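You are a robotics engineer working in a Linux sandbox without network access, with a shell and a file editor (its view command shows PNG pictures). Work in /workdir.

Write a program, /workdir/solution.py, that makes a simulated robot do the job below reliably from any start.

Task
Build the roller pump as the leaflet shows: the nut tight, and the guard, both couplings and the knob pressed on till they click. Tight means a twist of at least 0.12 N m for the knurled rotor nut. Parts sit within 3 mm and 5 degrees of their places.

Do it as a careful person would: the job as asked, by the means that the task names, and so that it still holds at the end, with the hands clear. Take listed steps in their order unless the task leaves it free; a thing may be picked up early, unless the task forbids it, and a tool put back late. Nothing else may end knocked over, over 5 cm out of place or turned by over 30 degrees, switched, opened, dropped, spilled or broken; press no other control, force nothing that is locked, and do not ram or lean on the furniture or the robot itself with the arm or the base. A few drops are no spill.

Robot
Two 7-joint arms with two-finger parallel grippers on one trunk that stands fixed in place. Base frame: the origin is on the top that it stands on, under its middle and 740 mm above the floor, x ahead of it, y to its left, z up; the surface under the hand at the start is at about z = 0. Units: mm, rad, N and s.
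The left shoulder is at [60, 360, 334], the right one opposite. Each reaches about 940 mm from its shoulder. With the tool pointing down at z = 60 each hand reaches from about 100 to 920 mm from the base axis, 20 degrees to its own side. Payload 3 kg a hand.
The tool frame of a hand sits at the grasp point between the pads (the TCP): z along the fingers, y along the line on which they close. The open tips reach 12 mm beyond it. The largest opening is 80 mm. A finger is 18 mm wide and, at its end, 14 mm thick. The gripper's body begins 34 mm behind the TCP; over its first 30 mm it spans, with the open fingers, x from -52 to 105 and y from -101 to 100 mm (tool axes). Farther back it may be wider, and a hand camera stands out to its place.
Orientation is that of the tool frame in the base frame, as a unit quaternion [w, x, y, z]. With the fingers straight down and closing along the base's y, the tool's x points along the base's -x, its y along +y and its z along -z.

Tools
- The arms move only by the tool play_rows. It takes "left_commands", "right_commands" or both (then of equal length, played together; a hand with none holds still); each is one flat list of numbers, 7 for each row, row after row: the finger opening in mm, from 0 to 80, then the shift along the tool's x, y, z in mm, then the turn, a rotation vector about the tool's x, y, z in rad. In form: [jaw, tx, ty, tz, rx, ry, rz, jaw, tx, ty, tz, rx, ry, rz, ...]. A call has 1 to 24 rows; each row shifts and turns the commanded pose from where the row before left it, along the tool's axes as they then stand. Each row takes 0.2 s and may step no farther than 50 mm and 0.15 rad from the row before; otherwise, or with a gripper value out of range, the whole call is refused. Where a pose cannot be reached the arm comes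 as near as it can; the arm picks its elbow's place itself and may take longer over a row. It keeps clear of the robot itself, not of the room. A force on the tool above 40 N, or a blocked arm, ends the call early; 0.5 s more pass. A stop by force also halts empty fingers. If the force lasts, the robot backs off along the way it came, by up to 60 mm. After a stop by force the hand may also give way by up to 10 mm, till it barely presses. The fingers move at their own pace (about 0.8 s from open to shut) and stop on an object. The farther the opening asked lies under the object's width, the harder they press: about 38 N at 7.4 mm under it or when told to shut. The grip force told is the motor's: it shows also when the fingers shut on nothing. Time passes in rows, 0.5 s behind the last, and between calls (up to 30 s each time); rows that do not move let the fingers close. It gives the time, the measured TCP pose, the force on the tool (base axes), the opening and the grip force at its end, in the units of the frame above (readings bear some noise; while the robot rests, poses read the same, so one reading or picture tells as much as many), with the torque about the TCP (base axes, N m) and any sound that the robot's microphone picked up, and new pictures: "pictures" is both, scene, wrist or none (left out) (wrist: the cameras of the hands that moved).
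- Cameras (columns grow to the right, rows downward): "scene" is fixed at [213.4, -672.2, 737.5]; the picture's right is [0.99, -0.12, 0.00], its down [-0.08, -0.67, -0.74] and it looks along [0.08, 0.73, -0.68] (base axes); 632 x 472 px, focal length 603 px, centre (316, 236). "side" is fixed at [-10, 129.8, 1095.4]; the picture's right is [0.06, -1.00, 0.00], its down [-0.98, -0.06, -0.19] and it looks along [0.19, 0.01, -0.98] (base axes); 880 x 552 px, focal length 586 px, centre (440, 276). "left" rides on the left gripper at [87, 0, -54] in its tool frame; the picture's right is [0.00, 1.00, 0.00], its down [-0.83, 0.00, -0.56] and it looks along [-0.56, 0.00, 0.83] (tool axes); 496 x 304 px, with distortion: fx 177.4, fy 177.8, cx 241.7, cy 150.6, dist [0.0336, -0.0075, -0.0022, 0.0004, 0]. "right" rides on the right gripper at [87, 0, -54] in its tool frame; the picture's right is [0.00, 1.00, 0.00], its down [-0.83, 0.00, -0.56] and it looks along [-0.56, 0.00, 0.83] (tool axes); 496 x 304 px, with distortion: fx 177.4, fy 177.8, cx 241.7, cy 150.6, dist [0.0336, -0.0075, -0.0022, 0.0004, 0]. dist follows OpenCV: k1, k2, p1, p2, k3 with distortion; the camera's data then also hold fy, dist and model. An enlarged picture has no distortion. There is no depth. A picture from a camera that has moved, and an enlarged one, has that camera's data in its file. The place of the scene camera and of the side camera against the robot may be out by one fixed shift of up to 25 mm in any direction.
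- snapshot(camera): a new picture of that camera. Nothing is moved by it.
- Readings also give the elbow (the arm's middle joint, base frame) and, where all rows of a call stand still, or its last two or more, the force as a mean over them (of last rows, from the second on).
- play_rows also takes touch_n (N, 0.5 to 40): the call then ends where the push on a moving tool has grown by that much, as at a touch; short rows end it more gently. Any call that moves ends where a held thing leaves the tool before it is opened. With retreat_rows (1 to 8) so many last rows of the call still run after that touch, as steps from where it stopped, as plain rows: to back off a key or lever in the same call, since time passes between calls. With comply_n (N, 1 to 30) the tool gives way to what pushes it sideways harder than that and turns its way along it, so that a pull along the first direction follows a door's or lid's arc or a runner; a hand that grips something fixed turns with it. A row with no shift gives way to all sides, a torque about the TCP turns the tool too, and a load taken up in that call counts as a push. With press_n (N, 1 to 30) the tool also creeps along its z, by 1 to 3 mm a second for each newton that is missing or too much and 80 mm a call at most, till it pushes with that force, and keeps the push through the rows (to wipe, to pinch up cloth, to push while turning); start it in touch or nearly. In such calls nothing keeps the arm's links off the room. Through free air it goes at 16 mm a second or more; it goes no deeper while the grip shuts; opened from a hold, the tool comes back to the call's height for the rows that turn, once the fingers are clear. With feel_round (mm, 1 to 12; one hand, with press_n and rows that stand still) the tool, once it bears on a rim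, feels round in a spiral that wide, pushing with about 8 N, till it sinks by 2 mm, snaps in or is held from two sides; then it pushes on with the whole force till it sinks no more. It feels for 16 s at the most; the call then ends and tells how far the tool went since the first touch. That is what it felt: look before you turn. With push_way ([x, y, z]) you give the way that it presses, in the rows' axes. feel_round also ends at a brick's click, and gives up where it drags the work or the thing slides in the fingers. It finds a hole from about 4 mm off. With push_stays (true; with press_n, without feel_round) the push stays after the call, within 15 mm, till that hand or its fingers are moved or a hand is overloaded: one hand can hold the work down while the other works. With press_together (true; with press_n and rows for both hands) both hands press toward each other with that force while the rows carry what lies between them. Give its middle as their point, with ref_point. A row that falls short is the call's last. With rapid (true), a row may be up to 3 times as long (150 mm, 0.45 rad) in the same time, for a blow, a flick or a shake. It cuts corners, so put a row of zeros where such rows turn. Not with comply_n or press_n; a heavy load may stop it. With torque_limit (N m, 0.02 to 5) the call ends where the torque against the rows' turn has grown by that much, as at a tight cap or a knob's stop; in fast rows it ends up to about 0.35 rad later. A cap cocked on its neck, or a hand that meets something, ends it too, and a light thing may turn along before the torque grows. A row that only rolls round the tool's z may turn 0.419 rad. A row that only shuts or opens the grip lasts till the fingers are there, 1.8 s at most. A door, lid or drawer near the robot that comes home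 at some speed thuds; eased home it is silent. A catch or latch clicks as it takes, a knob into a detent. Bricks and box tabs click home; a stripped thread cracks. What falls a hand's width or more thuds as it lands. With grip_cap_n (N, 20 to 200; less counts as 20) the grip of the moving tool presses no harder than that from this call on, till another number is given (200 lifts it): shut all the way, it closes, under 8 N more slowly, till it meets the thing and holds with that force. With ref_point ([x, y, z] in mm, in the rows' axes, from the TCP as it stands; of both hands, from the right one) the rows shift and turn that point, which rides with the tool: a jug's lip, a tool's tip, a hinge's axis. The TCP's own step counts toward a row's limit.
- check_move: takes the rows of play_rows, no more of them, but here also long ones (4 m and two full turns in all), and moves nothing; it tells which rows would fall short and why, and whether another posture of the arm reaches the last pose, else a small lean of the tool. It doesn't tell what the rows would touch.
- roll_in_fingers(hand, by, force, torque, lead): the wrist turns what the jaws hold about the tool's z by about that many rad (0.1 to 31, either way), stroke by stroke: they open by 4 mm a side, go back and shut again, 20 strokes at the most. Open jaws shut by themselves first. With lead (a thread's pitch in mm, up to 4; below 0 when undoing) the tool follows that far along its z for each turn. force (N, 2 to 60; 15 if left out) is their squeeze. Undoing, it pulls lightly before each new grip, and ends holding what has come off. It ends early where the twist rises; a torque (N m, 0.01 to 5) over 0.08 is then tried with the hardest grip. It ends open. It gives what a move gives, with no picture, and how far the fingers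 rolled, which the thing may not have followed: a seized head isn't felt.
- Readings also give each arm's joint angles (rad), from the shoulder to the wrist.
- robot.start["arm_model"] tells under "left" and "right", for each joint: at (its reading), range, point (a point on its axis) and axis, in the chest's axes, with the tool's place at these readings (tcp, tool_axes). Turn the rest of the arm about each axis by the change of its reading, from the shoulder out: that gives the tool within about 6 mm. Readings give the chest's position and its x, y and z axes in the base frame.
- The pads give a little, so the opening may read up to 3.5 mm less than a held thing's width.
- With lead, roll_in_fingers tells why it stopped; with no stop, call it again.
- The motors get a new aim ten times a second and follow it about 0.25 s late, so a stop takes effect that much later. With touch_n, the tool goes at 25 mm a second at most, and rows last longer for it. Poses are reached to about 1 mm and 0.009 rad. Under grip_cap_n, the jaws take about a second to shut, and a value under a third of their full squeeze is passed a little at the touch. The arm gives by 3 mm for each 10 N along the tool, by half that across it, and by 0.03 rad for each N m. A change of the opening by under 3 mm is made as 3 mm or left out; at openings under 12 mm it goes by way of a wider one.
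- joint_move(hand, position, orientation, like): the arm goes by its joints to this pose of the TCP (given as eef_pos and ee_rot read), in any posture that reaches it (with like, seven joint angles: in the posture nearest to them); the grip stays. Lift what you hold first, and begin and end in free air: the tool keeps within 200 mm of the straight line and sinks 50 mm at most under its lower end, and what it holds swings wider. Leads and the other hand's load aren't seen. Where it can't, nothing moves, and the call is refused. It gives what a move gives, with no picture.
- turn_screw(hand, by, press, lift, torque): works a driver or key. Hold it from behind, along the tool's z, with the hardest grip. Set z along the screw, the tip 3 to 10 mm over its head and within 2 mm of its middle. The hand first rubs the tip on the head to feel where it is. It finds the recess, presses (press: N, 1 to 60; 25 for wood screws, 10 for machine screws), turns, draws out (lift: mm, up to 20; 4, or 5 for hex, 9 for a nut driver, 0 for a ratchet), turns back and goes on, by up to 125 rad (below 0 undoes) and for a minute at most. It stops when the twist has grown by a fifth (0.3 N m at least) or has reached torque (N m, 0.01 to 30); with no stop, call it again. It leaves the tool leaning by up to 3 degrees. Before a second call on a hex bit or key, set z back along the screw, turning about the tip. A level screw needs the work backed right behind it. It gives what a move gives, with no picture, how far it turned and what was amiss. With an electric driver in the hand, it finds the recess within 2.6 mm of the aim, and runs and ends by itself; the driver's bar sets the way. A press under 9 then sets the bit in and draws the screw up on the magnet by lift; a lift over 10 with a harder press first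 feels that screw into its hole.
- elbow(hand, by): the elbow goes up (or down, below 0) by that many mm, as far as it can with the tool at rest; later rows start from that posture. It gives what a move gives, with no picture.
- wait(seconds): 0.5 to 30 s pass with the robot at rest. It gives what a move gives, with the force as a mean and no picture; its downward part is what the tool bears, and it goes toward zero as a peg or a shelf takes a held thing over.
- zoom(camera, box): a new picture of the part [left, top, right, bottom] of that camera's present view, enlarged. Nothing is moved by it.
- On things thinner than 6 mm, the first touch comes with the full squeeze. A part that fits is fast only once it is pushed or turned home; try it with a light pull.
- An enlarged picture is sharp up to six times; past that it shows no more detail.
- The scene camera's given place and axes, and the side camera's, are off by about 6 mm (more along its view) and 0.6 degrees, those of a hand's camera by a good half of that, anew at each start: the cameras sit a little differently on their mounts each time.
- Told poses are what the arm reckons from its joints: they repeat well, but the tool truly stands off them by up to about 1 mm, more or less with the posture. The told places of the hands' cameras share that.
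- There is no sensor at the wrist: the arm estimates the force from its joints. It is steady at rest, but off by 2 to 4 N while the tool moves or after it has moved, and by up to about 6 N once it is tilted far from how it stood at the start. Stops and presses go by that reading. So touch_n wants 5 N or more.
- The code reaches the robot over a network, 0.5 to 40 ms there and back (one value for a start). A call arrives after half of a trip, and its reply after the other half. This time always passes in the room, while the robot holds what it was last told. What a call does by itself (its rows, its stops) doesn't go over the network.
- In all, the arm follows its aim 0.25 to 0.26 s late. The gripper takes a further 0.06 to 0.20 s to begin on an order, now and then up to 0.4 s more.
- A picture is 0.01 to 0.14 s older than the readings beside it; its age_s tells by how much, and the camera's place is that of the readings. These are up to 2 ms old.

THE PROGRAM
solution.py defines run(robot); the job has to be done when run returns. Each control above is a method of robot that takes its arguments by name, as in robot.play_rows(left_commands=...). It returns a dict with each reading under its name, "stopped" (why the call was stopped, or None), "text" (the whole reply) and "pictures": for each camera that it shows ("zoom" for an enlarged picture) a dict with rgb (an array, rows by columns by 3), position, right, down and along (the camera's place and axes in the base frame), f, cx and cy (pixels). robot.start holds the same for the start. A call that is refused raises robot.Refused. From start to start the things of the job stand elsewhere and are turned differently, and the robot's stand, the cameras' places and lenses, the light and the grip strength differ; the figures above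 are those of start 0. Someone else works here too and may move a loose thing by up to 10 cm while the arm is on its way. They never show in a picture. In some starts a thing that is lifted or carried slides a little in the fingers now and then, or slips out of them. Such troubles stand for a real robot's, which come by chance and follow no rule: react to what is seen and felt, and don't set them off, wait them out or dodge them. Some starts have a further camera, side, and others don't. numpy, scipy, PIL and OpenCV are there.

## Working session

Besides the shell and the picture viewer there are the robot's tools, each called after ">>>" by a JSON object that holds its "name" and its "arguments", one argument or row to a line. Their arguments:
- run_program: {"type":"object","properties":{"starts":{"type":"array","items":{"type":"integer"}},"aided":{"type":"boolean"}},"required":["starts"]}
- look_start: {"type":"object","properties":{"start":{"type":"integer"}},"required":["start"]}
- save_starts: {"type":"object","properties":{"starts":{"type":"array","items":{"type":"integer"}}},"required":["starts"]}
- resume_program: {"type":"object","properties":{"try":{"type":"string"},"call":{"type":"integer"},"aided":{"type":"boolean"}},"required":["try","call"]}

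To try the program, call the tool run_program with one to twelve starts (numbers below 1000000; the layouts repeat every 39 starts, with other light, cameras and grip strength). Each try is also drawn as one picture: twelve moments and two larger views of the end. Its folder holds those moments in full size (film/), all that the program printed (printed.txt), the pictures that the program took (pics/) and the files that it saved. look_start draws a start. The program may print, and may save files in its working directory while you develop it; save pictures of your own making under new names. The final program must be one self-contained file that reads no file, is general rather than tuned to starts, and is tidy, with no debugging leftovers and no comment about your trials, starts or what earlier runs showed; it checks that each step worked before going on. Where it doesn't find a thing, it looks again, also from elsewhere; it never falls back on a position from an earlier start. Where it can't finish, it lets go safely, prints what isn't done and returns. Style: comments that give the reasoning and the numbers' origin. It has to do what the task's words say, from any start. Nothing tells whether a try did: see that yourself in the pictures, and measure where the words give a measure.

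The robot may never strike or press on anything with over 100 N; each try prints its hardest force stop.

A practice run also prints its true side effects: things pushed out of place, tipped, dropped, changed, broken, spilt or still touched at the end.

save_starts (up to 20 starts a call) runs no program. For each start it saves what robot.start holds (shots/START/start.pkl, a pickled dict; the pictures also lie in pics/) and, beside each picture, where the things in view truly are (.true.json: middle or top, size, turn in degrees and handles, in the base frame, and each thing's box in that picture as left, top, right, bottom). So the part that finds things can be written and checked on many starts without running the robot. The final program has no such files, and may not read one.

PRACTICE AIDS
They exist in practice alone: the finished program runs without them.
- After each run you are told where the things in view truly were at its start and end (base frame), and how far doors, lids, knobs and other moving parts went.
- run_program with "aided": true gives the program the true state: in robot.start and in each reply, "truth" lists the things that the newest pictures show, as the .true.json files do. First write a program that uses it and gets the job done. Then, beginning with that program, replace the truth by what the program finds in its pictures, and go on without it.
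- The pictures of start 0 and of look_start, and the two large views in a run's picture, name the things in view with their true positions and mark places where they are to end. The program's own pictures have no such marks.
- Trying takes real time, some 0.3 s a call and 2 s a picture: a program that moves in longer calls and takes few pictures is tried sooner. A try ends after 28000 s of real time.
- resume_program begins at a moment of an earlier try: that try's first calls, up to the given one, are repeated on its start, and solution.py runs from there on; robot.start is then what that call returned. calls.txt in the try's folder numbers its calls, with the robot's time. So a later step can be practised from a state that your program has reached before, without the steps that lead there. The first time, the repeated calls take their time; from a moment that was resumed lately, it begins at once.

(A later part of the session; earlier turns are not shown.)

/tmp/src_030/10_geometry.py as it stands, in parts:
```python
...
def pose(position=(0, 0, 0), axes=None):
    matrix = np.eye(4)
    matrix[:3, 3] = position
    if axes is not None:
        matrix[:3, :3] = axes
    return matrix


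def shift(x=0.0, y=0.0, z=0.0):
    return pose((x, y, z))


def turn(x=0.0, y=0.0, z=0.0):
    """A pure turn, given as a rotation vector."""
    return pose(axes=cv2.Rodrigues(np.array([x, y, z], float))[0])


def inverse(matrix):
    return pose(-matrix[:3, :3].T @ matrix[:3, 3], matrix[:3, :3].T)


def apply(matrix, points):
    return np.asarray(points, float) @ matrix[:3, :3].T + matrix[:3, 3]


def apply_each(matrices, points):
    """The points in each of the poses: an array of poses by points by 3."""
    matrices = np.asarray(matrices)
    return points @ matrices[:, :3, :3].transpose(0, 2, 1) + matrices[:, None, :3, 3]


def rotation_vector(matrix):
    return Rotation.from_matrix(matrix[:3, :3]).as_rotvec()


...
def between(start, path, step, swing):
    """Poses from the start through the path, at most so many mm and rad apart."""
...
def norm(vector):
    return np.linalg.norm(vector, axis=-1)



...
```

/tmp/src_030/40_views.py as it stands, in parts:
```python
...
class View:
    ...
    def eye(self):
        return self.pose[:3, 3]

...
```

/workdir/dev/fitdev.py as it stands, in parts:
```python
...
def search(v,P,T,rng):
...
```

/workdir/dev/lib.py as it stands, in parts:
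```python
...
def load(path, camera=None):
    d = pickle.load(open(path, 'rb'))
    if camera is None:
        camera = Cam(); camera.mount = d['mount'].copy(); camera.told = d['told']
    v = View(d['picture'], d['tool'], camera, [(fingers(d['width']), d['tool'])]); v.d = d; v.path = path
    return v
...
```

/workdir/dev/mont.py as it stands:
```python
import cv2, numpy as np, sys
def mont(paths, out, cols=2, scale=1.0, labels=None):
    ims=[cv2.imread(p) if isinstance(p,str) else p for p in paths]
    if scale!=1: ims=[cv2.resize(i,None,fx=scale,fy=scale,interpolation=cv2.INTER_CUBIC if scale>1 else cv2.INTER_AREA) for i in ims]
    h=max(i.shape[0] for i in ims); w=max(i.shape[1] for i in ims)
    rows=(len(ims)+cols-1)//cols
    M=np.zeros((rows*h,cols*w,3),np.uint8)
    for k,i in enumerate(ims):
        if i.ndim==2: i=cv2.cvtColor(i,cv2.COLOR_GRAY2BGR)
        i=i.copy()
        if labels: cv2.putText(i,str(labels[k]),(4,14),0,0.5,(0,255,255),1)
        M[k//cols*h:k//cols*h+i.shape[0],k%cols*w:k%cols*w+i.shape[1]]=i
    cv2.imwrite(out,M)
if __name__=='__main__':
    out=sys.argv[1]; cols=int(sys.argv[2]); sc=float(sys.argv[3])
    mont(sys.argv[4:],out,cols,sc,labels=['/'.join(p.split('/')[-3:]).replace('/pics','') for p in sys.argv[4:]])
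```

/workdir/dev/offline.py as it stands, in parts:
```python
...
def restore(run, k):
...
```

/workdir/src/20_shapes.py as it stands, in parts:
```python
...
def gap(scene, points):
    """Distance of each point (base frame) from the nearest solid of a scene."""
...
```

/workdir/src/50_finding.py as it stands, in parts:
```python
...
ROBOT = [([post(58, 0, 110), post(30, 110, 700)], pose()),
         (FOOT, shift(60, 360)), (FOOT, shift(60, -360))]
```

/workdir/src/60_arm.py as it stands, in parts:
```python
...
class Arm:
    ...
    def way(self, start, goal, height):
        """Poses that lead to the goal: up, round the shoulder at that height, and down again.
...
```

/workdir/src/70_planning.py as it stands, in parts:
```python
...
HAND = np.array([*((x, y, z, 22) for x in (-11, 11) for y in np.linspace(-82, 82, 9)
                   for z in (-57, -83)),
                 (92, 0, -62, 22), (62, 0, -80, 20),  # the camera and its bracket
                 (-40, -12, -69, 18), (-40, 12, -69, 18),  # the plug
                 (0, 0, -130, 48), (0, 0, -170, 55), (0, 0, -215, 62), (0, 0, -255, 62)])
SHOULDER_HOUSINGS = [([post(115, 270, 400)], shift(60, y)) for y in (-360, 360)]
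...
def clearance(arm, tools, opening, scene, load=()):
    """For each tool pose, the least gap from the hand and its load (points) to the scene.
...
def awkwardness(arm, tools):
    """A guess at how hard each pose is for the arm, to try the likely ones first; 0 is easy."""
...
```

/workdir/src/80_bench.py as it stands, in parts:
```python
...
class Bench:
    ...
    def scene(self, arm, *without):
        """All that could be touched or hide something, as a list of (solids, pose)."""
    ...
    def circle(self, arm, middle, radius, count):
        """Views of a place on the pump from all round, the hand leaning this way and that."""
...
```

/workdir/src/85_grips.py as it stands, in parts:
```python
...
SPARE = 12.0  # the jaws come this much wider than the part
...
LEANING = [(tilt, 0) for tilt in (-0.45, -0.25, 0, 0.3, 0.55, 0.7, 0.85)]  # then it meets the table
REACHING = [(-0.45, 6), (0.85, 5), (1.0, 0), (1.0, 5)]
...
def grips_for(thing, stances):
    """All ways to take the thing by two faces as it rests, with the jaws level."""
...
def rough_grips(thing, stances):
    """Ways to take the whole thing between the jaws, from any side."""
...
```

```bash
cd /workdir && head -24 runs/040_start19/log.txt | grep -v "^.*hardest press of base, trunk or arm so far: 53 N$" | cut -c1-330; grep -v "hardest press of base, trunk or arm so far: 53 N$" runs/040_start19/log.txt | sed -n 22,40p | cut -c1-300; echo; sed -n '/\] inlet coupling/,$p' runs/040_start4/log.txt | grep -v "so far: 45 N$" | head -20 | cut -c1-330; grep -n "^69[0-4]" runs/040_start4/trace.txt | cut -c1-200
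```

```text
[42s v16] calibrated left 6 first [ 2.39 -0.75  0.24 -0.42  0.26  1.39] mount [0.21 0.05 1.4 ] [-0.06 -0.17 -0.22] base [224.75  22.12  46.21] -89.97 [0.83, 0.94, 0.9, 0.98, 0.91, 0.94]
[67s v22] calibrated right 6 first [ 2.64 -0.97  0.36  3.2  -3.01 -2.42] mount [ 2.99 -3.17 -2.41] [-0.03  0.05  0.17] base [225.1   21.81  46.27] -89.86 [0.87, 0.9, 0.88, 0.92, 0.85, 0.94]
[77s v22] loose kno242,-257:1.00 nut314,270:1.00 pla191,282:0.96 cas372,-43:0.88 rot127,-143:0.88 rol25,207:0.87 rol335,159:0.87 rol338,68:0.86 rol244,158:0.85 gua480,-220:0.85 out321,-166L:0.73 inl404,91L:0.65 kno231,535L:0.61 nut386,592U:0.54 kno217,603L:0.45 kno215,640L:0.44
[77s v22] rotor
[93s v22]   plan left 0 12 5.82 [ 126.91 -143.43   16.35] [224.75  22.12  47.71] 13.80 0.00 0.00
[95s v23]   hover [0.72 0.25 0.  ] 0.87
[95s v23]   flipped 0.25
[99s v24]   down [-0.08 -0.24 -0.61] [0.86, 0.78] [-0.03 -0.02  0.  ]
[100s v24]   gripped 13.80 [1.312, 0.51, 0.101, 2.328, -0.176, 0.309, -0.461]
[104s v24]     #82 play_rows [147.6, -108.0, 131.3] heard: thud | stop 6 (left hand): the held thing left the tool
[104s v24]   MISHAP the rotor slipped out of the fingers
[105s v24] rotor
[129s v34] loose kno242,-257:1.00 nut314,270:1.00 pla192,282:0.96 rol244,158:0.88 gua480,-220:0.86 rol25,207:0.86 rol335,159:0.85 rol338,68:0.84 rot156,-121:0.75 out321,-166L:0.67 inl405,91L:0.64 cas372,-43:0.61 nut386,592U:0.59 rol230,525:0.57 rol230,541:0.51 kno219,639U:0.46 kno206,539L:0.41
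[145s v34]   plan left 0 12 6.30 [ 156.02 -121.18   16.35] [224.75  22.12  47.71] 13.80 0.00 0.00
[147s v35]   hover [0.5  0.05 0.  ] 0.81
[147s v35]   flipped 0.25
[151s v36]   down [ 0.06 -0.18 -0.54] [0.82, 0.79] [-0.07  0.27  0.8 ]
[153s v36]   gripped 13.80 [1.271, 0.483, 0.079, 2.386, -0.143, 0.276, 0.262]
[158s v36]     #121 play_rows [170.8, -97.1, 131.6] stop 6 (left hand): the held thing left the tool
[158s v36]   MISHAP the rotor slipped out of the fingers
[160s v36] rotor
[185s v46] loose kno242,-257:1.00 nut314,270:1.00 pla191,282:0.96 rol244,159:0.88 cas373,-43:0.88 gua480,-220:0.88 rol335,158:0.85 rol25,207:0.85 rol338,68:0.84 out321,-166L:0.71 inl405,91L:0.67 nut386,591U:0.56 rol231,525:0.55 rot99,-229L:0.49 kno218,641L:0.46
[206s v46]   no plan [[11.2, 11.2, 11.3], [10.8, 10.8, 10.8]]
[220s v46]   plan left 2 624 9.59 [  98.98 -229.36   22.2 ] [401.01 442.19  25.18] 54.51 3.45 0.45
[185s v46] loose kno242,-257:1.00 nut314,270:1.00 pla191,282:0.96 rol244,159:0.88 cas373,-43:0.88 gua480,-220:0.88 rol335,158:0.85 rol25,207:0.85 rol338,68:0.84 out321,-166L:0.71 inl405,91L:0.67 nut386,591U:0.56 rol231,525:0.55 rot99,-229L:0.49 kno218,641L:0.46
[206s v46]   no plan [[11.2, 11.2, 11.3], [10.8, 10.8, 10.8]]
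[220s v46]   plan left 2 624 9.59 [  98.98 -229.36   22.2 ] [401.01 442.19  25.18] 54.51 3.45 0.45
[225s v46]     #158 play_rows [106.4, -205.5, 108.8] stop 19 (left hand): the arm was blocked (arm near the robot's body)
[229s v47]   hover [-0.09  1.47  0.  ] 0.75
[229s v47]   flipped 0.16
[233s v48]   down [ 0.2  -0.38 -0.12] [0.82, 0.83] [-0.43 -0.03 -0.21]
[234s v48]   gripped 50.60 [0.681, 0.878, 0.733, 2.061, -1.88, 0.469, 1.592]
[253s v48] rotor
[257s v48]     #178 joint_move [486.1, 241.4, 403.1] the left wrist leant on something, up to 118 N | hardest press of base, trunk or arm so far: 53 N | stopped (left hand): the arm was blocked
[279s v58] loose kno242,-257:1.00 nut314,270:1.00 pla192,281:0.96 rol244,158:0.88 rol338,67:0.87 cas372,-43:0.86 rol25,206:0.85 gua480,-220:0.84 rol335,158:0.84 inl404,92L:0.67 out321,-166L:0.66 nut387,592U:0.56 nut230,526:0.52 kno216,640L:0.45 rol385,479L:0.44 kno217,609L:0.40
[327s v68] loose kno242,-257:1.00 nut314,270:1.00 pla192,282:0.99 cas372,-43:0.92 rol338,68:0.92 rol244,158:0.91 rol25,206:0.85 gua480,-220:0.84 rol335,158:0.84 inl404,92L:0.67 out321,-166L:0.66 nut387,592U:0.56 nut230,526:0.52 kno216,640L:0.45 rol385,479L:0.44 kno217,609L:0.40
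[386s v78] loose kno242,-257:1.00 nut314,270:1.00 pla192,282:0.99 cas372,-43:0.92 rol338,68:0.92 rol244,158:0.91 rol25,206:0.89 gua480,-220:0.84 rol335,158:0.84 out396,454L:0.71 inl404,92L:0.67 out321,-166L:0.66 kno310,568:0.66 rol384,586:0.64 rol230,526:0.56 rol230,543:0.52 kno216,640L:0.45 rol415,
[463s v88] loose kno242,-257:1.00 nut314,270:1.00 pla192,282:0.99 gua480,-220:0.98 cas372,-43:0.92 rol338,68:0.92 rol244,158:0.91 rol25,206:0.89 rol335,159:0.86 out396,454L:0.71 inl404,92L:0.67 out321,-166L:0.66 kno310,568:0.66 rol384,586:0.64 rol230,526:0.56 rol230,543:0.52 kno216,640L:0.45 rol415,

[989s v92] inlet coupling
[989s v92]   no plan [[], []]
[989s v92]   no plan [[], []]
[997s v92]   plan left 0 123 5.54 [454.58 -25.25   8.3 ] [480.13 207.69   8.26] 30.13 3.00 0.00
[1000s v93]   hover [ 0.08 -0.39  0.  ] 0.82
[1004s v94]   down [-0.2   0.01  0.32] [0.78, 0.71] [-0.56 -0.02 -0.7 ]
[1005s v94]   gripped 29.00 [0.742, 0.599, 0.028, 2.168, -0.04, 0.377, 0.295]
[1018s v94] inlet coupling
[1032s v104] loose inl470,198L:0.64 inl276,577L:0.43
[1036s v104]   plan right 0 15 5.24 [469.57 197.72   8.3 ] [259.79  11.05  86.42] 17 0.85 0.72
[1038s v104]     #693 play_rows [445.0, 177.7, 86.7] the right forearm leant on something, up to 46 N | hardest press of base, trunk or arm so far: 45 N | stop 10 (right hand): the arm was blocked (forearm on something outside)
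[1038s v104]   MISHAP the inlet coupling could not be reached
[1039s v104] inlet coupling
[1059s v114] loose inl469,197L:0.65 inl276,577L:0.49
[1086s v124] loose inl469,197L:0.65 inl276,577L:0.49
[1105s v134] loose inl469,197L:0.65 inl276,577L:0.49
[1134s v144] loose inl469,197L:0.65 inl276,577L:0.49
[1151s v144]   plan left 0 18 6.30 [468.96 197.47   8.3 ] [259.34  11.14  86.34] 17 0.85 0.72
[1154s v145]   hover [ 0.77 -0.2   0.  ] 0.73
[1158s v146]   down [ 0.04  0.07 -0.6 ] [0.74, 0.72] [-0.54 -0.23 -0.18]
349:693 play r 10 [-29.19 -39.72 342.62] [445.0, 177.7, 86.7] F [3.7, -1.3, -0.3] w 29.0 29.0 q [ 1.83  1.1  -1.03  2.1  -0.54 -0.55 -1.72] the right forearm leant on something, up to 46 N | hardest p
350:694 play r 6 [ 44.94   0.05 -39.75] [444.6, 177.7, 146.4] F [2.4, 0.2, -0.5] w 29.0 29.0 q [ 1.85  0.91 -1.07  2.14 -0.66 -0.47 -1.74] the right forearm leant on something, up to 5 N | hardest pre
```

View /workdir/runs/040_start19/film.png

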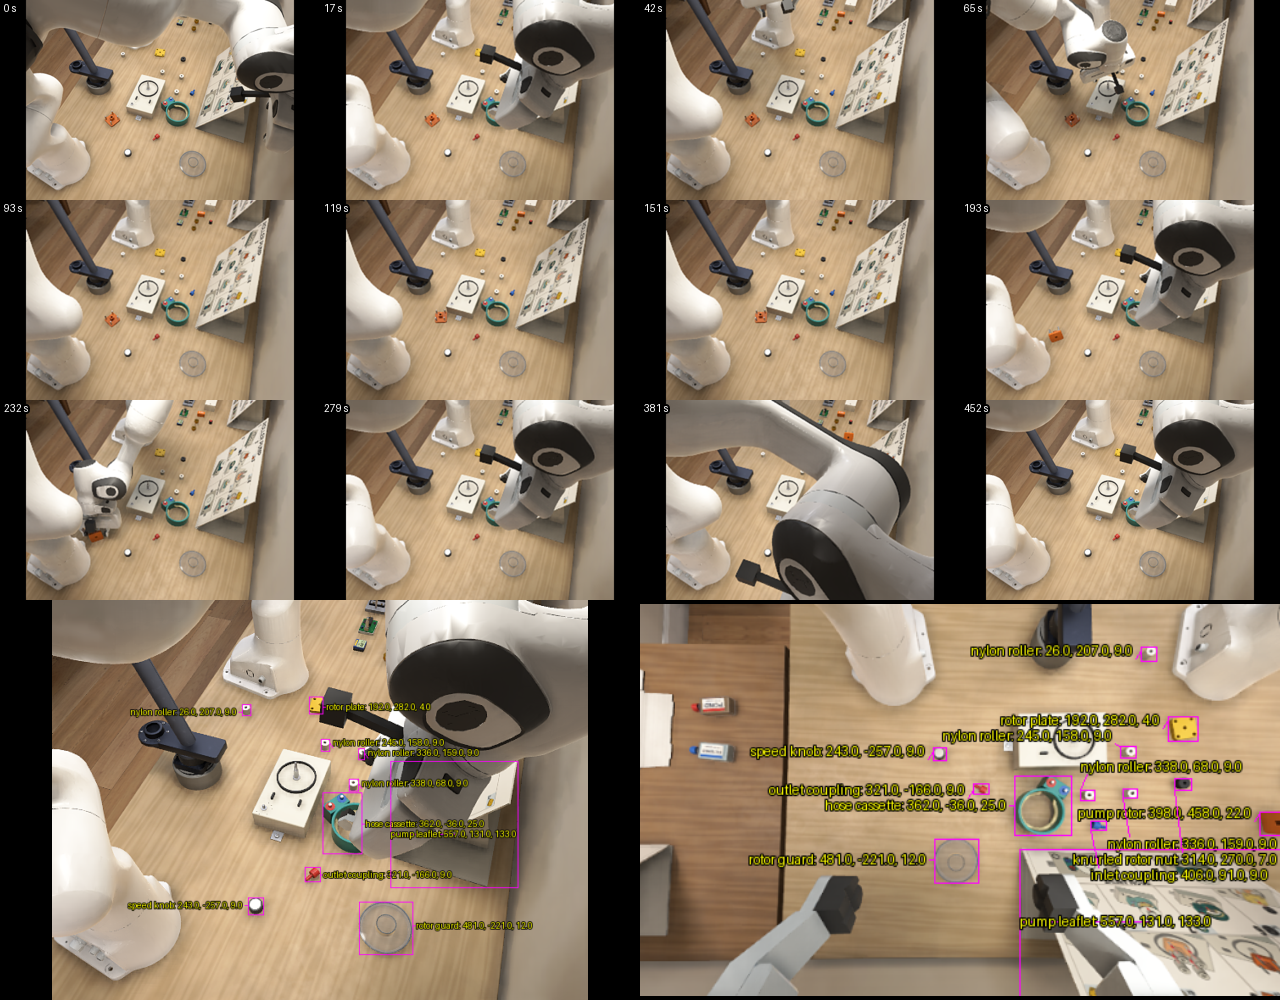

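```bash
cd /workdir
sed -n 176,179p runs/040_start19/calls.txt | cut -c1-260; grep -E "^17[5-9] |^18[0-9] " runs/040_start19/trace.txt | cut -c1-170; python3 - <<'E'
import pickle, numpy as np
np.set_printoptions(precision=3, suppress=True, linewidth=200)
s=pickle.load(open('/workdir/shots/0/start.pkl','rb'))
m=s['arm_model']['right']
for k,v in m.items(): print(k,v)
print(s['arm_model'].keys())
E
```

```text
176 256.9 s play_rows
177 259.4 s play_rows
178 262.6 s joint_move
179 262.6 s check_move
175 play l 3 [-15.24   0.   -31.51] [400.9, 458.7, 51.5] F [-1.1, 1.2, -0.2] w 58.2 58.5 q [-1.95  1.09  1.21  2.58 -1.04  0.92 -1.61] 
176 play l 4 [  0.   0. -30.] [404.7, 471.0, 78.7] F [-0.22, 1.02, 1.17] w 80.0 80.0 q [-2.01  1.08  1.3   2.57 -0.97  0.98 -1.64] 
177 play l 10 [-148.56    0.   -307.03] [404.3, 470.4, 419.2] F [1.0, 0.3, 0.3] w 80.0 80.0 q [-2.21  1.09  2.15  2.27 -0.39  1.65 -1.56] 
178 join l 1 [0 0 0] [486.1, 241.4, 403.1] F [-0.7, 1.8, 2.2] w 80.0 0 q [-1.12  0.39  1.38  1.79  0.17  1.93 -0.24] the left wrist leant on something, up to 118 N | hard
180 play l 7 [ 59.54 -31.48  39.13] [410.5, 230.0, 419.9] F [0.1, 1.4, 1.8] w 80.0 80.0 q [-1.76  0.34  2.14  2.01  0.01  1.9   0.5 ] the left wrist leant on something, u
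186 play l 2 [0. 0. 0.] [410.6, 230.0, 419.9] F [0.31, 1.53, 1.75] w 80.0 80.0 q [-1.76  0.34  2.14  2.01  0.01  1.9   0.5 ] hardest press of base, trunk or arm so far: 5
187 join l 1 [0 0 0] [419.9, 360.9, 419.6] F [1.3, -0.9, 0.6] w 80.0 0 q [-0.   -0.63  0.    2.44  0.    1.33 -0.  ] hardest press of base, trunk or arm so far: 53 N
188 join l 1 [0 0 0] [209.4, 760.0, 420.1] F [0.8, 1.2, -0.4] w 80.0 0 q [-1.18 -0.42 -0.02  2.28 -0.01  1.28 -0.  ] hardest press of base, trunk or arm so far: 53 N
189 play r 2 [0. 0. 0.] [210.0, -759.7, 420.2] F [1.04, -0.46, -0.24] w 80.0 80.0 q [-1.18 -0.42 -0.03  2.28 -0.01  1.28 -0.  ] hardest press of base, trunk or arm so far
at [0.60022, 0.06999, 0.09233, 2.12791, -0.00803, 0.94422, 0.69656]
range [[-2.86234, 2.86234], [-1.72788, 1.72788], [-2.86234, 2.86234], [0.10472, 3.03687], [-2.86234, 2.86234], [-0.57596, 3.12414], [-3.64774, 2.07694]]
point [[60.0, -360.0, 0.0], [60.0, -360.0, 0.0], [78.2, -347.5, 315.3], [141.6, -295.0, 309.5], [417.6, -64.8, 151.1], [417.6, -64.8, 151.1], [485.1, -8.3, 44.1]]
axis [[0.0, 0.0, 1.0], [-0.5648, 0.8253, 0.0], [0.0577, 0.0395, 0.9976], [-0.6382, 0.7698, 0.0064], [0.6211, 0.5198, -0.5865], [-0.6418, 0.7668, -0.0001], [-0.0001, -0.0002, -1.0]]
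slides [False, False, False, False, False, False, False]
tcp [485.1, -8.4, -55.9]
tool_axes [[-1.0, -0.0004, 0.0001], [-0.0004, 1.0, -0.0002], [-0.0001, -0.0002, -1.0]]
dict_keys(['left', 'right'])
```

```bash
cd /workdir && cat > dev/fk.py <<'E'
import pickle, numpy as np
from scipy.spatial.transform import Rotation as Rot
np.set_printoptions(precision=2, suppress=True, linewidth=200)
S0=pickle.load(open('/workdir/shots/0/start.pkl','rb'))
def fk(side,q,S=S0):
    m=S['arm_model'][side]; T=np.eye(4); T[:3,3]=S['chest position']; pts=[]
    for a,p,at,v in zip(m['axis'],m['point'],m['at'],q):
        pts.append(T[:3,:3]@p+T[:3,3])
        R=Rot.from_rotvec(np.array(a)/np.linalg.norm(a)*(v-at)).as_matrix(); M=np.eye(4); M[:3,:3]=R; M[:3,3]=p-R@p; T=T@M
    tool=np.eye(4); tool[:3,:3]=np.array(m['tool_axes']).T; tool[:3,3]=m['tcp']
    return np.array(pts), T@tool
E
python3 - <<'E'
exec(open('/workdir/dev/fk.py').read())
for side,q in (('right',[1.83,1.1,-1.03,2.1,-0.54,-0.55,-1.72]),('left',[-1.12,0.39,1.38,1.79,0.17,1.93,-0.24]),('left',[-2.21,1.09,2.15,2.27,-0.39,1.65,-1.56])):
    p,t=fk(side,q); print(p[[3,4,6]].round(0).tolist(), t[:3,3], 'z',t[:3,2],'x',t[:3,0])
E
ls runs/040_start4/film | head -20; grep -n "^69[0-3]" runs/040_start4/calls.txt
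```

```text
[[51.0, -51.0, 440.0], [366.0, 10.0, 213.0], [383.0, 133.0, 151.0]] [441.56 178.39  84.45] z [ 0.59  0.46 -0.67] x [0.52 0.41 0.75]
[[192.0, 446.0, 620.0], [568.0, 339.0, 589.0], [556.0, 268.0, 471.0]] [486.21 240.64 404.44] z [-0.69 -0.28 -0.66] x [-0.64  0.65  0.4 ]
[[-39.0, 609.0, 520.0], [344.0, 581.0, 604.0], [416.0, 513.0, 507.0]] [405.04 471.45 417.12] z [-0.11 -0.42 -0.9 ] x [ 0.23  0.87 -0.43]
00_0s.png
01_25s.png
02_66s.png
03_103s.png
04_151s.png
05_192s.png
06_283s.png
07_348s.png
08_558s.png
09_688s.png
10_894s.png
11_964s.png
690:690 800.1 s check_move
691:691 800.2 s check_move
692:692 800.2 s check_move
693:693 803.2 s play_rows
```

```bash
cd /workdir && cat > /tmp/t2.py <<'E'
exec(open('/workdir/dev/lib.py').read())
import re
S0=pickle.load(open('/workdir/shots/0/start.pkl','rb'))
class Chain:
    def __init__(s, side):
        m=S0['arm_model'][side]; s.axes=np.array(m['axis']); s.axes/=norm(s.axes)[:,None]; s.points=np.add(m['point'],S0['chest position']); s.at=np.array(m['at']); s.range=np.array(m['range'])
        s.tool=pose(np.add(m['tcp'],S0['chest position']), np.array(m['tool_axes']).T)
    def fk(s,q):
        T=np.eye(4); P=[];A=[]
        for a,p,v in zip(s.axes,s.points,q-s.at):
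            P.append(apply(T,p));A.append(T[:3,:3]@a)
            T=T@shift(*p)@turn(*a*v)@shift(*-p)
        return np.array(P),np.array(A),T@s.tool
    def step(s,q,goal,w,pull=0,home=None):
        for it in range(4):
            P,A,T=s.fk(q)
            J=np.vstack([np.cross(A,T[:3,3]-P).T/300,A.T]); e=np.r_[(goal[:3,3]-T[:3,3])/300, rotation_vector(goal@inverse(T))]
            Ji=(J*w).T@np.linalg.inv((J*w)@J.T+1e-4*np.eye(6))
            q=q+Ji@e
            if it==0 and pull: q=q+(np.eye(7)-Ji@J)@(pull*(home-q))
            q=np.clip(q,*s.range.T)
        return q
C={'l':Chain('left'),'r':Chain('right')}
pairs=[]
for f in glob.glob('/workdir/runs/040_*/trace.txt'):
    last={}
    for l in open(f):
        t=l.split(); side=t[2]; q=np.array(re.search(r'q \[([^\]]*)\]',l).group(1).split(),float)
        if t[1]=='play' and side in last and 'stop' not in l and 'reach' not in l:
            a,b=C[side].fk(last[side])[2],C[side].fk(q)[2]
            d=norm(a[:3,3]-b[:3,3]); ang=norm(rotation_vector(inverse(a)@b)); n=int(t[3])
            if d>100 and (abs(n-d/40)<2.1 or abs(n-d/20)<2.1) and ang<1.5: pairs.append((side,last[side],q,a,b,n))
        last[side]=q
print(len(pairs)); pairs=pairs[::max(1,len(pairs)//120)]
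for name,w,pull in (('plain',np.ones(7),0),('pull.02',np.ones(7),.02),('pull.05',np.ones(7),.05),('pull.1',np.ones(7),.1)):
    err=[]
    for side,q0,q1,a,b,n in pairs:
        c=C[side]; q=q0.copy()
        for g in between(a,[b],norm(a[:3,3]-b[:3,3])/n+.01,.14)[1:]: q=c.step(q,g,w,pull,c.range.mean(1))
        err.append(norm(c.fk(q)[0][3]-c.fk(q1)[0][3]))
    print(name,np.percentile(err,[25,50,75,90,97,100]))
    if name=='plain':
        for k in np.argsort(err)[-6:]: print('  ',pairs[k][0],pairs[k][1],pairs[k][2],round(err[k]))
E
python3 /tmp/t2.py
```

```text
86
plain [ 0.57  1.43  3.21  8.07 22.01 75.7 ]
   r [-0.12  0.44  1.17  2.42 -0.7   0.66  0.04] [-0.8   0.56  2.13  2.09 -0.48  1.38 -0.08] 13
   l [-0.22 -0.63  1.66  2.61 -0.07  0.73  1.95] [ 0.2  -0.81  0.98  2.35 -0.08  1.29  1.55] 15
   l [ 0.66  0.19  0.45  2.49 -2.18  0.22 -0.83] [ 1.34 -0.56 -0.1   2.59 -0.45  0.58 -2.49] 19
   r [ 1.07 -0.04  0.08  1.89  0.    1.3   1.2 ] [ 0.96  1.26  0.57  0.77 -0.28  1.32  1.2 ] 26
   r [ 1.04 -0.04  0.11  1.88  0.    1.3  -1.83] [ 0.85  1.23  0.73  0.93 -0.47  1.23 -1.74] 51
   r [ 1.31 -0.04 -0.16  1.88 -0.01  1.29  1.45] [ 0.88  0.98  0.48  1.26 -0.47  1.02  1.66] 76
pull.02 [ 0.85  3.04  9.79 15.34 26.72 67.89]
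pull.05 [  2.44   8.13  20.65  30.16  42.22 144.02]
pull.1 [  4.22  15.35  31.7   51.52  61.61 204.81]
```

```bash
cd /workdir
cat > /tmp/t3.py <<'E'
exec(open('/workdir/dev/offline.py').read())
job = restore('040_start2', 11); thing = job.loose[0]; print([ (t.kind.name,t.middle) for t in job.loose], thing.place[:3,2])
for name, grips in (('faces', grips_for(thing, LEANING+REACHING)), ('rough', rough_grips(thing, LEANING+REACHING))):
  for arm in job.arms:
    takes = np.array([thing.place @ g.tool for g in grips])
    c = clearance(arm, takes, [g.width+SPARE for g in grips], job.scene(arm)); a = awkwardness(arm, takes)
    r = (gap(ROBOT + SHOULDER_HOUSINGS, apply_each(takes, HAND[:, :3])) - HAND[:, 3]).min(1)
    print(name, arm.side, len(grips), (c>1).sum())
    for i in np.argsort(a + 100*(c<=1))[:12]:
        t = takes[i]; print('   yaw', round(np.degrees(np.arctan2(-t[0,1],t[1,1]))), 'tilt', round(np.arcsin(t[2,0]),2), 'room', round(c[i],1), 'awk', round(a[i],1), 'robot', round(r[i]), 'w', round(grips[i].width))
E
python3 /tmp/t3.py 2>&1 | head -60; python3 dev/mont.py /tmp/m.png 1 1 runs/040_start2/film/11*.png
```

```text
[('inlet coupling', array([ 202.81, -272.07,    8.3 ])), ('outlet coupling', array([432.59, 440.55,  14.5 ]))] [-0.9   0.43  0.  ]
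faces left 22 3
   yaw 154 tilt 0.85 room 1.6 awk 6.5 robot -37 w 17
   yaw 154 tilt 1.0 room 1.2 awk 6.5 robot -37 w 17
   yaw 154 tilt 1.0 room 4.8 awk 6.6 robot -38 w 17
   yaw 154 tilt -0.45 room -15.4 awk 0.8 robot 31 w 17
   yaw 154 tilt -0.45 room -17.7 awk 1.3 robot 26 w 17
   yaw -26 tilt 0.55 room -16.9 awk 1.4 robot 31 w 17
   yaw -26 tilt 0.3 room -19.2 awk 1.9 robot 18 w 17
   yaw -26 tilt 0.7 room -15.3 awk 2.0 robot 38 w 17
   yaw 154 tilt -0.25 room -17.8 awk 2.1 robot 15 w 17
   yaw -26 tilt 0.85 room -22.7 awk 3.1 robot 45 w 17
   yaw -26 tilt 0.85 room -22.7 awk 3.3 robot 50 w 17
   yaw 154 tilt 0.0 room -19.9 awk 4.1 robot -8 w 17
faces right 22 2
   yaw -26 tilt 1.0 room -25.0 awk 0.1 robot 56 w 17
   yaw -26 tilt 1.0 room -25.0 awk 0.1 robot 51 w 17
   yaw -26 tilt 0.85 room -23.0 awk 0.9 robot 50 w 17
   yaw -26 tilt 0.85 room -23.0 awk 1.1 robot 45 w 17
   yaw -26 tilt 0.7 room -15.6 awk 2.4 robot 38 w 17
   yaw -26 tilt 0.55 room -17.2 awk 4.1 robot 31 w 17
   yaw 154 tilt 0.0 room -20.2 awk inf robot -8 w 17
   yaw 154 tilt -0.45 room -18.0 awk inf robot 26 w 17
   yaw 154 tilt -0.45 room -15.6 awk inf robot 31 w 17
   yaw 154 tilt 0.85 room 1.4 awk inf robot -37 w 17
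   yaw 154 tilt 1.0 room 4.8 awk inf robot -38 w 17
   yaw 154 tilt -0.25 room -18.0 awk inf robot 15 w 17
rough left 264 99
   yaw -150 tilt -0.0 room 2.5 awk 4.0 robot -7 w 30
   yaw -90 tilt -0.0 room 5.9 awk 4.1 robot -9 w 31
   yaw -75 tilt 0.3 room 5.8 awk 4.8 robot -17 w 29
   yaw 105 tilt -0.25 room 5.9 awk 4.9 robot -17 w 29
   yaw 90 tilt -0.0 room 3.3 awk 5.5 robot -9 w 31
   yaw 120 tilt -0.45 room 4.6 awk 5.5 robot -10 w 26
   yaw 165 tilt 0.55 room 5.8 awk 5.5 robot -26 w 18
   yaw 120 tilt -0.45 room 5.8 awk 5.7 robot -9 w 26
   yaw -90 tilt 0.3 room 5.9 awk 5.9 robot -31 w 31
   yaw 165 tilt 0.7 room 5.9 awk 6.2 robot -34 w 18
   yaw -60 tilt 0.55 room 4.6 awk 6.4 robot -9 w 26
   yaw 105 tilt -0.45 room 5.7 awk 6.5 robot -18 w 29
rough right 264 98
   yaw -60 tilt 1.0 room 4.8 awk 5.3 robot 1 w 26
   yaw -60 tilt 1.0 room 4.8 awk 5.6 robot -1 w 26
   yaw -60 tilt 0.85 room 5.7 awk 6.5 robot -2 w 26
   yaw -60 tilt 0.85 room 6.0 awk 6.8 robot -4 w 26
   yaw -75 tilt 1.0 room 4.8 awk 9.1 robot -18 w 29
   yaw -75 tilt 1.0 room 4.8 awk 9.3 robot -18 w 29
   yaw -150 tilt 0.3 room 5.9 awk 10.6 robot -51 w 30
   yaw 75 tilt 1.0 room -38.9 awk 0.0 robot 70 w 31
   yaw 75 tilt 1.0 room -42.9 awk 0.0 robot 75 w 31
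   yaw 90 tilt 1.0 room -28.6 awk 0.0 robot 51 w 31
   yaw 90 tilt 1.0 room -25.7 awk 0.0 robot 46 w 31
   yaw 60 tilt 0.85 room -40.5 awk 0.0 robot 60 w 30
```

View /tmp/m.png

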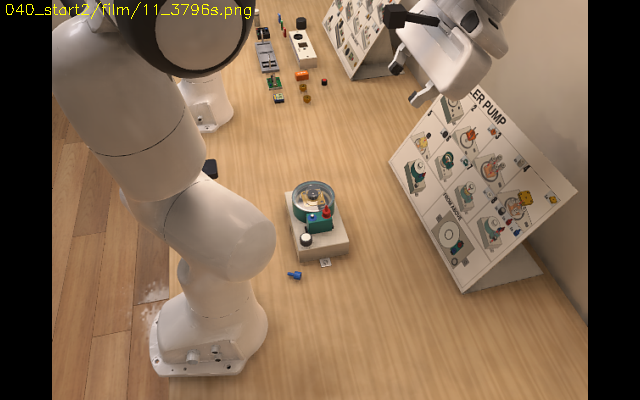

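```bash
cd /workdir && cp -r src src_v7 && cat > src/55_linkage.py <<'E'


# ---------------------------------------------------------------------------------------------
# An arm's joints and links. A posture is seven joint angles; all works on arrays of postures.
# ---------------------------------------------------------------------------------------------

# The links as balls. Each rides on a joint, and lies so far from that joint's point along its
# axis and along the axis of another joint: joint, mm, other joint, mm, radius.
LINKS = np.array([(1, -75, 0, 0, 56), (1, 0, 0, 0, 56), (1, 75, 0, 0, 56),  # the shoulder
                  (2, -230, 1, 35, 60), (2, -160, 1, 0, 58), (2, -90, 1, 0, 58),
                  (3, -55, 2, 0, 56), (3, 55, 2, 0, 56), (3, 25, 2, -50, 62), (3, -25, 4, 50, 62),
                  (4, -280, 5, 0, 58), (4, -215, 5, 10, 56), (4, -150, 5, 55, 40),  # the forearm
                  (4, -85, 5, 85, 36), (5, 75, 4, 0, 55), (5, 0, 4, 0, 55),
                  (6, -140, 5, 0, 48), (6, -90, 5, 0, 48)])
UPPER_ARM = 6  # the first so many are always close to the arm's own column


class Linkage:
    def __init__(self, start, side):
        model = start["arm_model"][side]
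        chest = pose(start["chest position"], np.transpose(start["chest axes"]))
        self.points = apply(chest, model["point"])
        self.axes = np.array(model["axis"]) @ chest[:3, :3].T
        self.axes /= norm(self.axes)[:, None]
        self.zero, self.limits = np.array(model["at"]), np.transpose(model["range"])
        self.tool = chest @ pose(model["tcp"], np.transpose(model["tool_axes"]))
        self.twists = np.zeros((7, 4, 4))
        self.twists[:, :3, :3] = np.cross(np.eye(3), self.axes[:, None])
        self.twists[:, :3, 3] = np.cross(self.points, self.axes)
        # The left arm is built like the right one, but its rolling joints count the other way.
        self.sense = np.sign(self.axes[0, 2])
        axes = self.axes * np.array([self.sense, 1] * 4)[:7, None]
        joint, along, other, aside, _ = LINKS.T
        self.centres = self.points[joint] + along[:, None] * axes[joint] + aside[:, None] * axes[other]

    def frames(self, postures):
        """How each link has moved since the start: an array of postures by 7 by 4 by 4."""
        angles = (postures - self.zero)[..., None, None]
        frames = (np.eye(4) + np.sin(angles) * self.twists
                  + (1 - np.cos(angles)) * (self.twists @ self.twists))
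        for k in range(1, 7):
            frames[..., k, :, :] = frames[..., k - 1, :, :] @ frames[..., k, :, :]
        return frames

    def tools(self, postures):
        return self.frames(postures)[..., 6, :, :] @ self.tool

    def balls(self, postures):
        frames = self.frames(postures)[..., LINKS[:, 0], :3, :]
        return (frames[..., :3] @ self.centres[:, :, None])[..., 0] + frames[..., 3]
E
cat > /tmp/t4.py <<'E'
exec(open('/workdir/dev/lib.py').read())
ims=[]
for n,cam in ((0,'scene'),(0,'side'),(19,'scene'),(19,'side')):
    s=pickle.load(open(f'/workdir/shots/{n}/start.pkl','rb'))
    if cam not in s['pictures']: continue
    p=s['pictures'][cam]; im=np.ascontiguousarray(p['rgb'][...,::-1]); R=np.array([p['right'],p['down'],p['along']])
    for side in ('left','right'):
        L=Linkage(s,side); q=np.array(s[side+'_joint angles']); B=L.balls(q); print(side, L.tools(q)[:3,3], s[side+'_eef_pos'], L.axes[[0,1,3,5]].round(1).tolist())
        for k,(b,r) in enumerate(zip(B,LINKS[:,4])):
            c=R@(b-p['position'])
            if c[2]>80: cv2.circle(im,(int(c[0]/c[2]*p['f']+p['cx']),int(c[1]/c[2]*p['f']+p['cy'])),int(r*p['f']/c[2]),(0,0,255) if k<6 else (0,160,0) if k<10 else (255,0,0),1)
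    cv2.imwrite(f'/tmp/o{len(ims)}.png',im); ims.append(f'/tmp/o{len(ims)}.png')
os.system('python3 /workdir/dev/mont.py /tmp/m.png 2 0.85 '+' '.join(ims))
E
python3 /tmp/t4.py
```

```text
left [425.49 405.83 374.11] [425.7, 405.3, 374.1] [[0.0, 0.0, -1.0], [-0.1, 1.0, 0.0], [-0.1, 1.0, -0.0], [-0.1, 1.0, 0.0]]
right [485.13  -7.89 278.18] [485.2, -8.1, 278.0] [[0.0, 0.0, 1.0], [-0.6, 0.8, 0.0], [-0.6, 0.8, 0.0], [-0.6, 0.8, -0.0]]
left [425.49 405.83 374.11] [425.7, 405.3, 374.1] [[0.0, 0.0, -1.0], [-0.1, 1.0, 0.0], [-0.1, 1.0, -0.0], [-0.1, 1.0, 0.0]]
right [485.13  -7.89 278.18] [485.2, -8.1, 278.0] [[0.0, 0.0, 1.0], [-0.6, 0.8, 0.0], [-0.6, 0.8, 0.0], [-0.6, 0.8, -0.0]]
left [499.15 302.95 358.38] [499.3, 302.7, 358.3] [[0.0, 0.0, -1.0], [0.1, 1.0, 0.0], [0.1, 1.0, 0.0], [0.1, 1.0, -0.0]]
right [ 622.5  -198.12  358.31] [622.7, -198.5, 357.8] [[0.0, 0.0, 1.0], [-0.2, 1.0, 0.0], [-0.3, 1.0, 0.0], [-0.3, 1.0, 0.0]]
left [499.15 302.95 358.38] [499.3, 302.7, 358.3] [[0.0, 0.0, -1.0], [0.1, 1.0, 0.0], [0.1, 1.0, 0.0], [0.1, 1.0, -0.0]]
right [ 622.5  -198.12  358.31] [622.7, -198.5, 357.8] [[0.0, 0.0, 1.0], [-0.2, 1.0, 0.0], [-0.3, 1.0, 0.0], [-0.3, 1.0, 0.0]]
```

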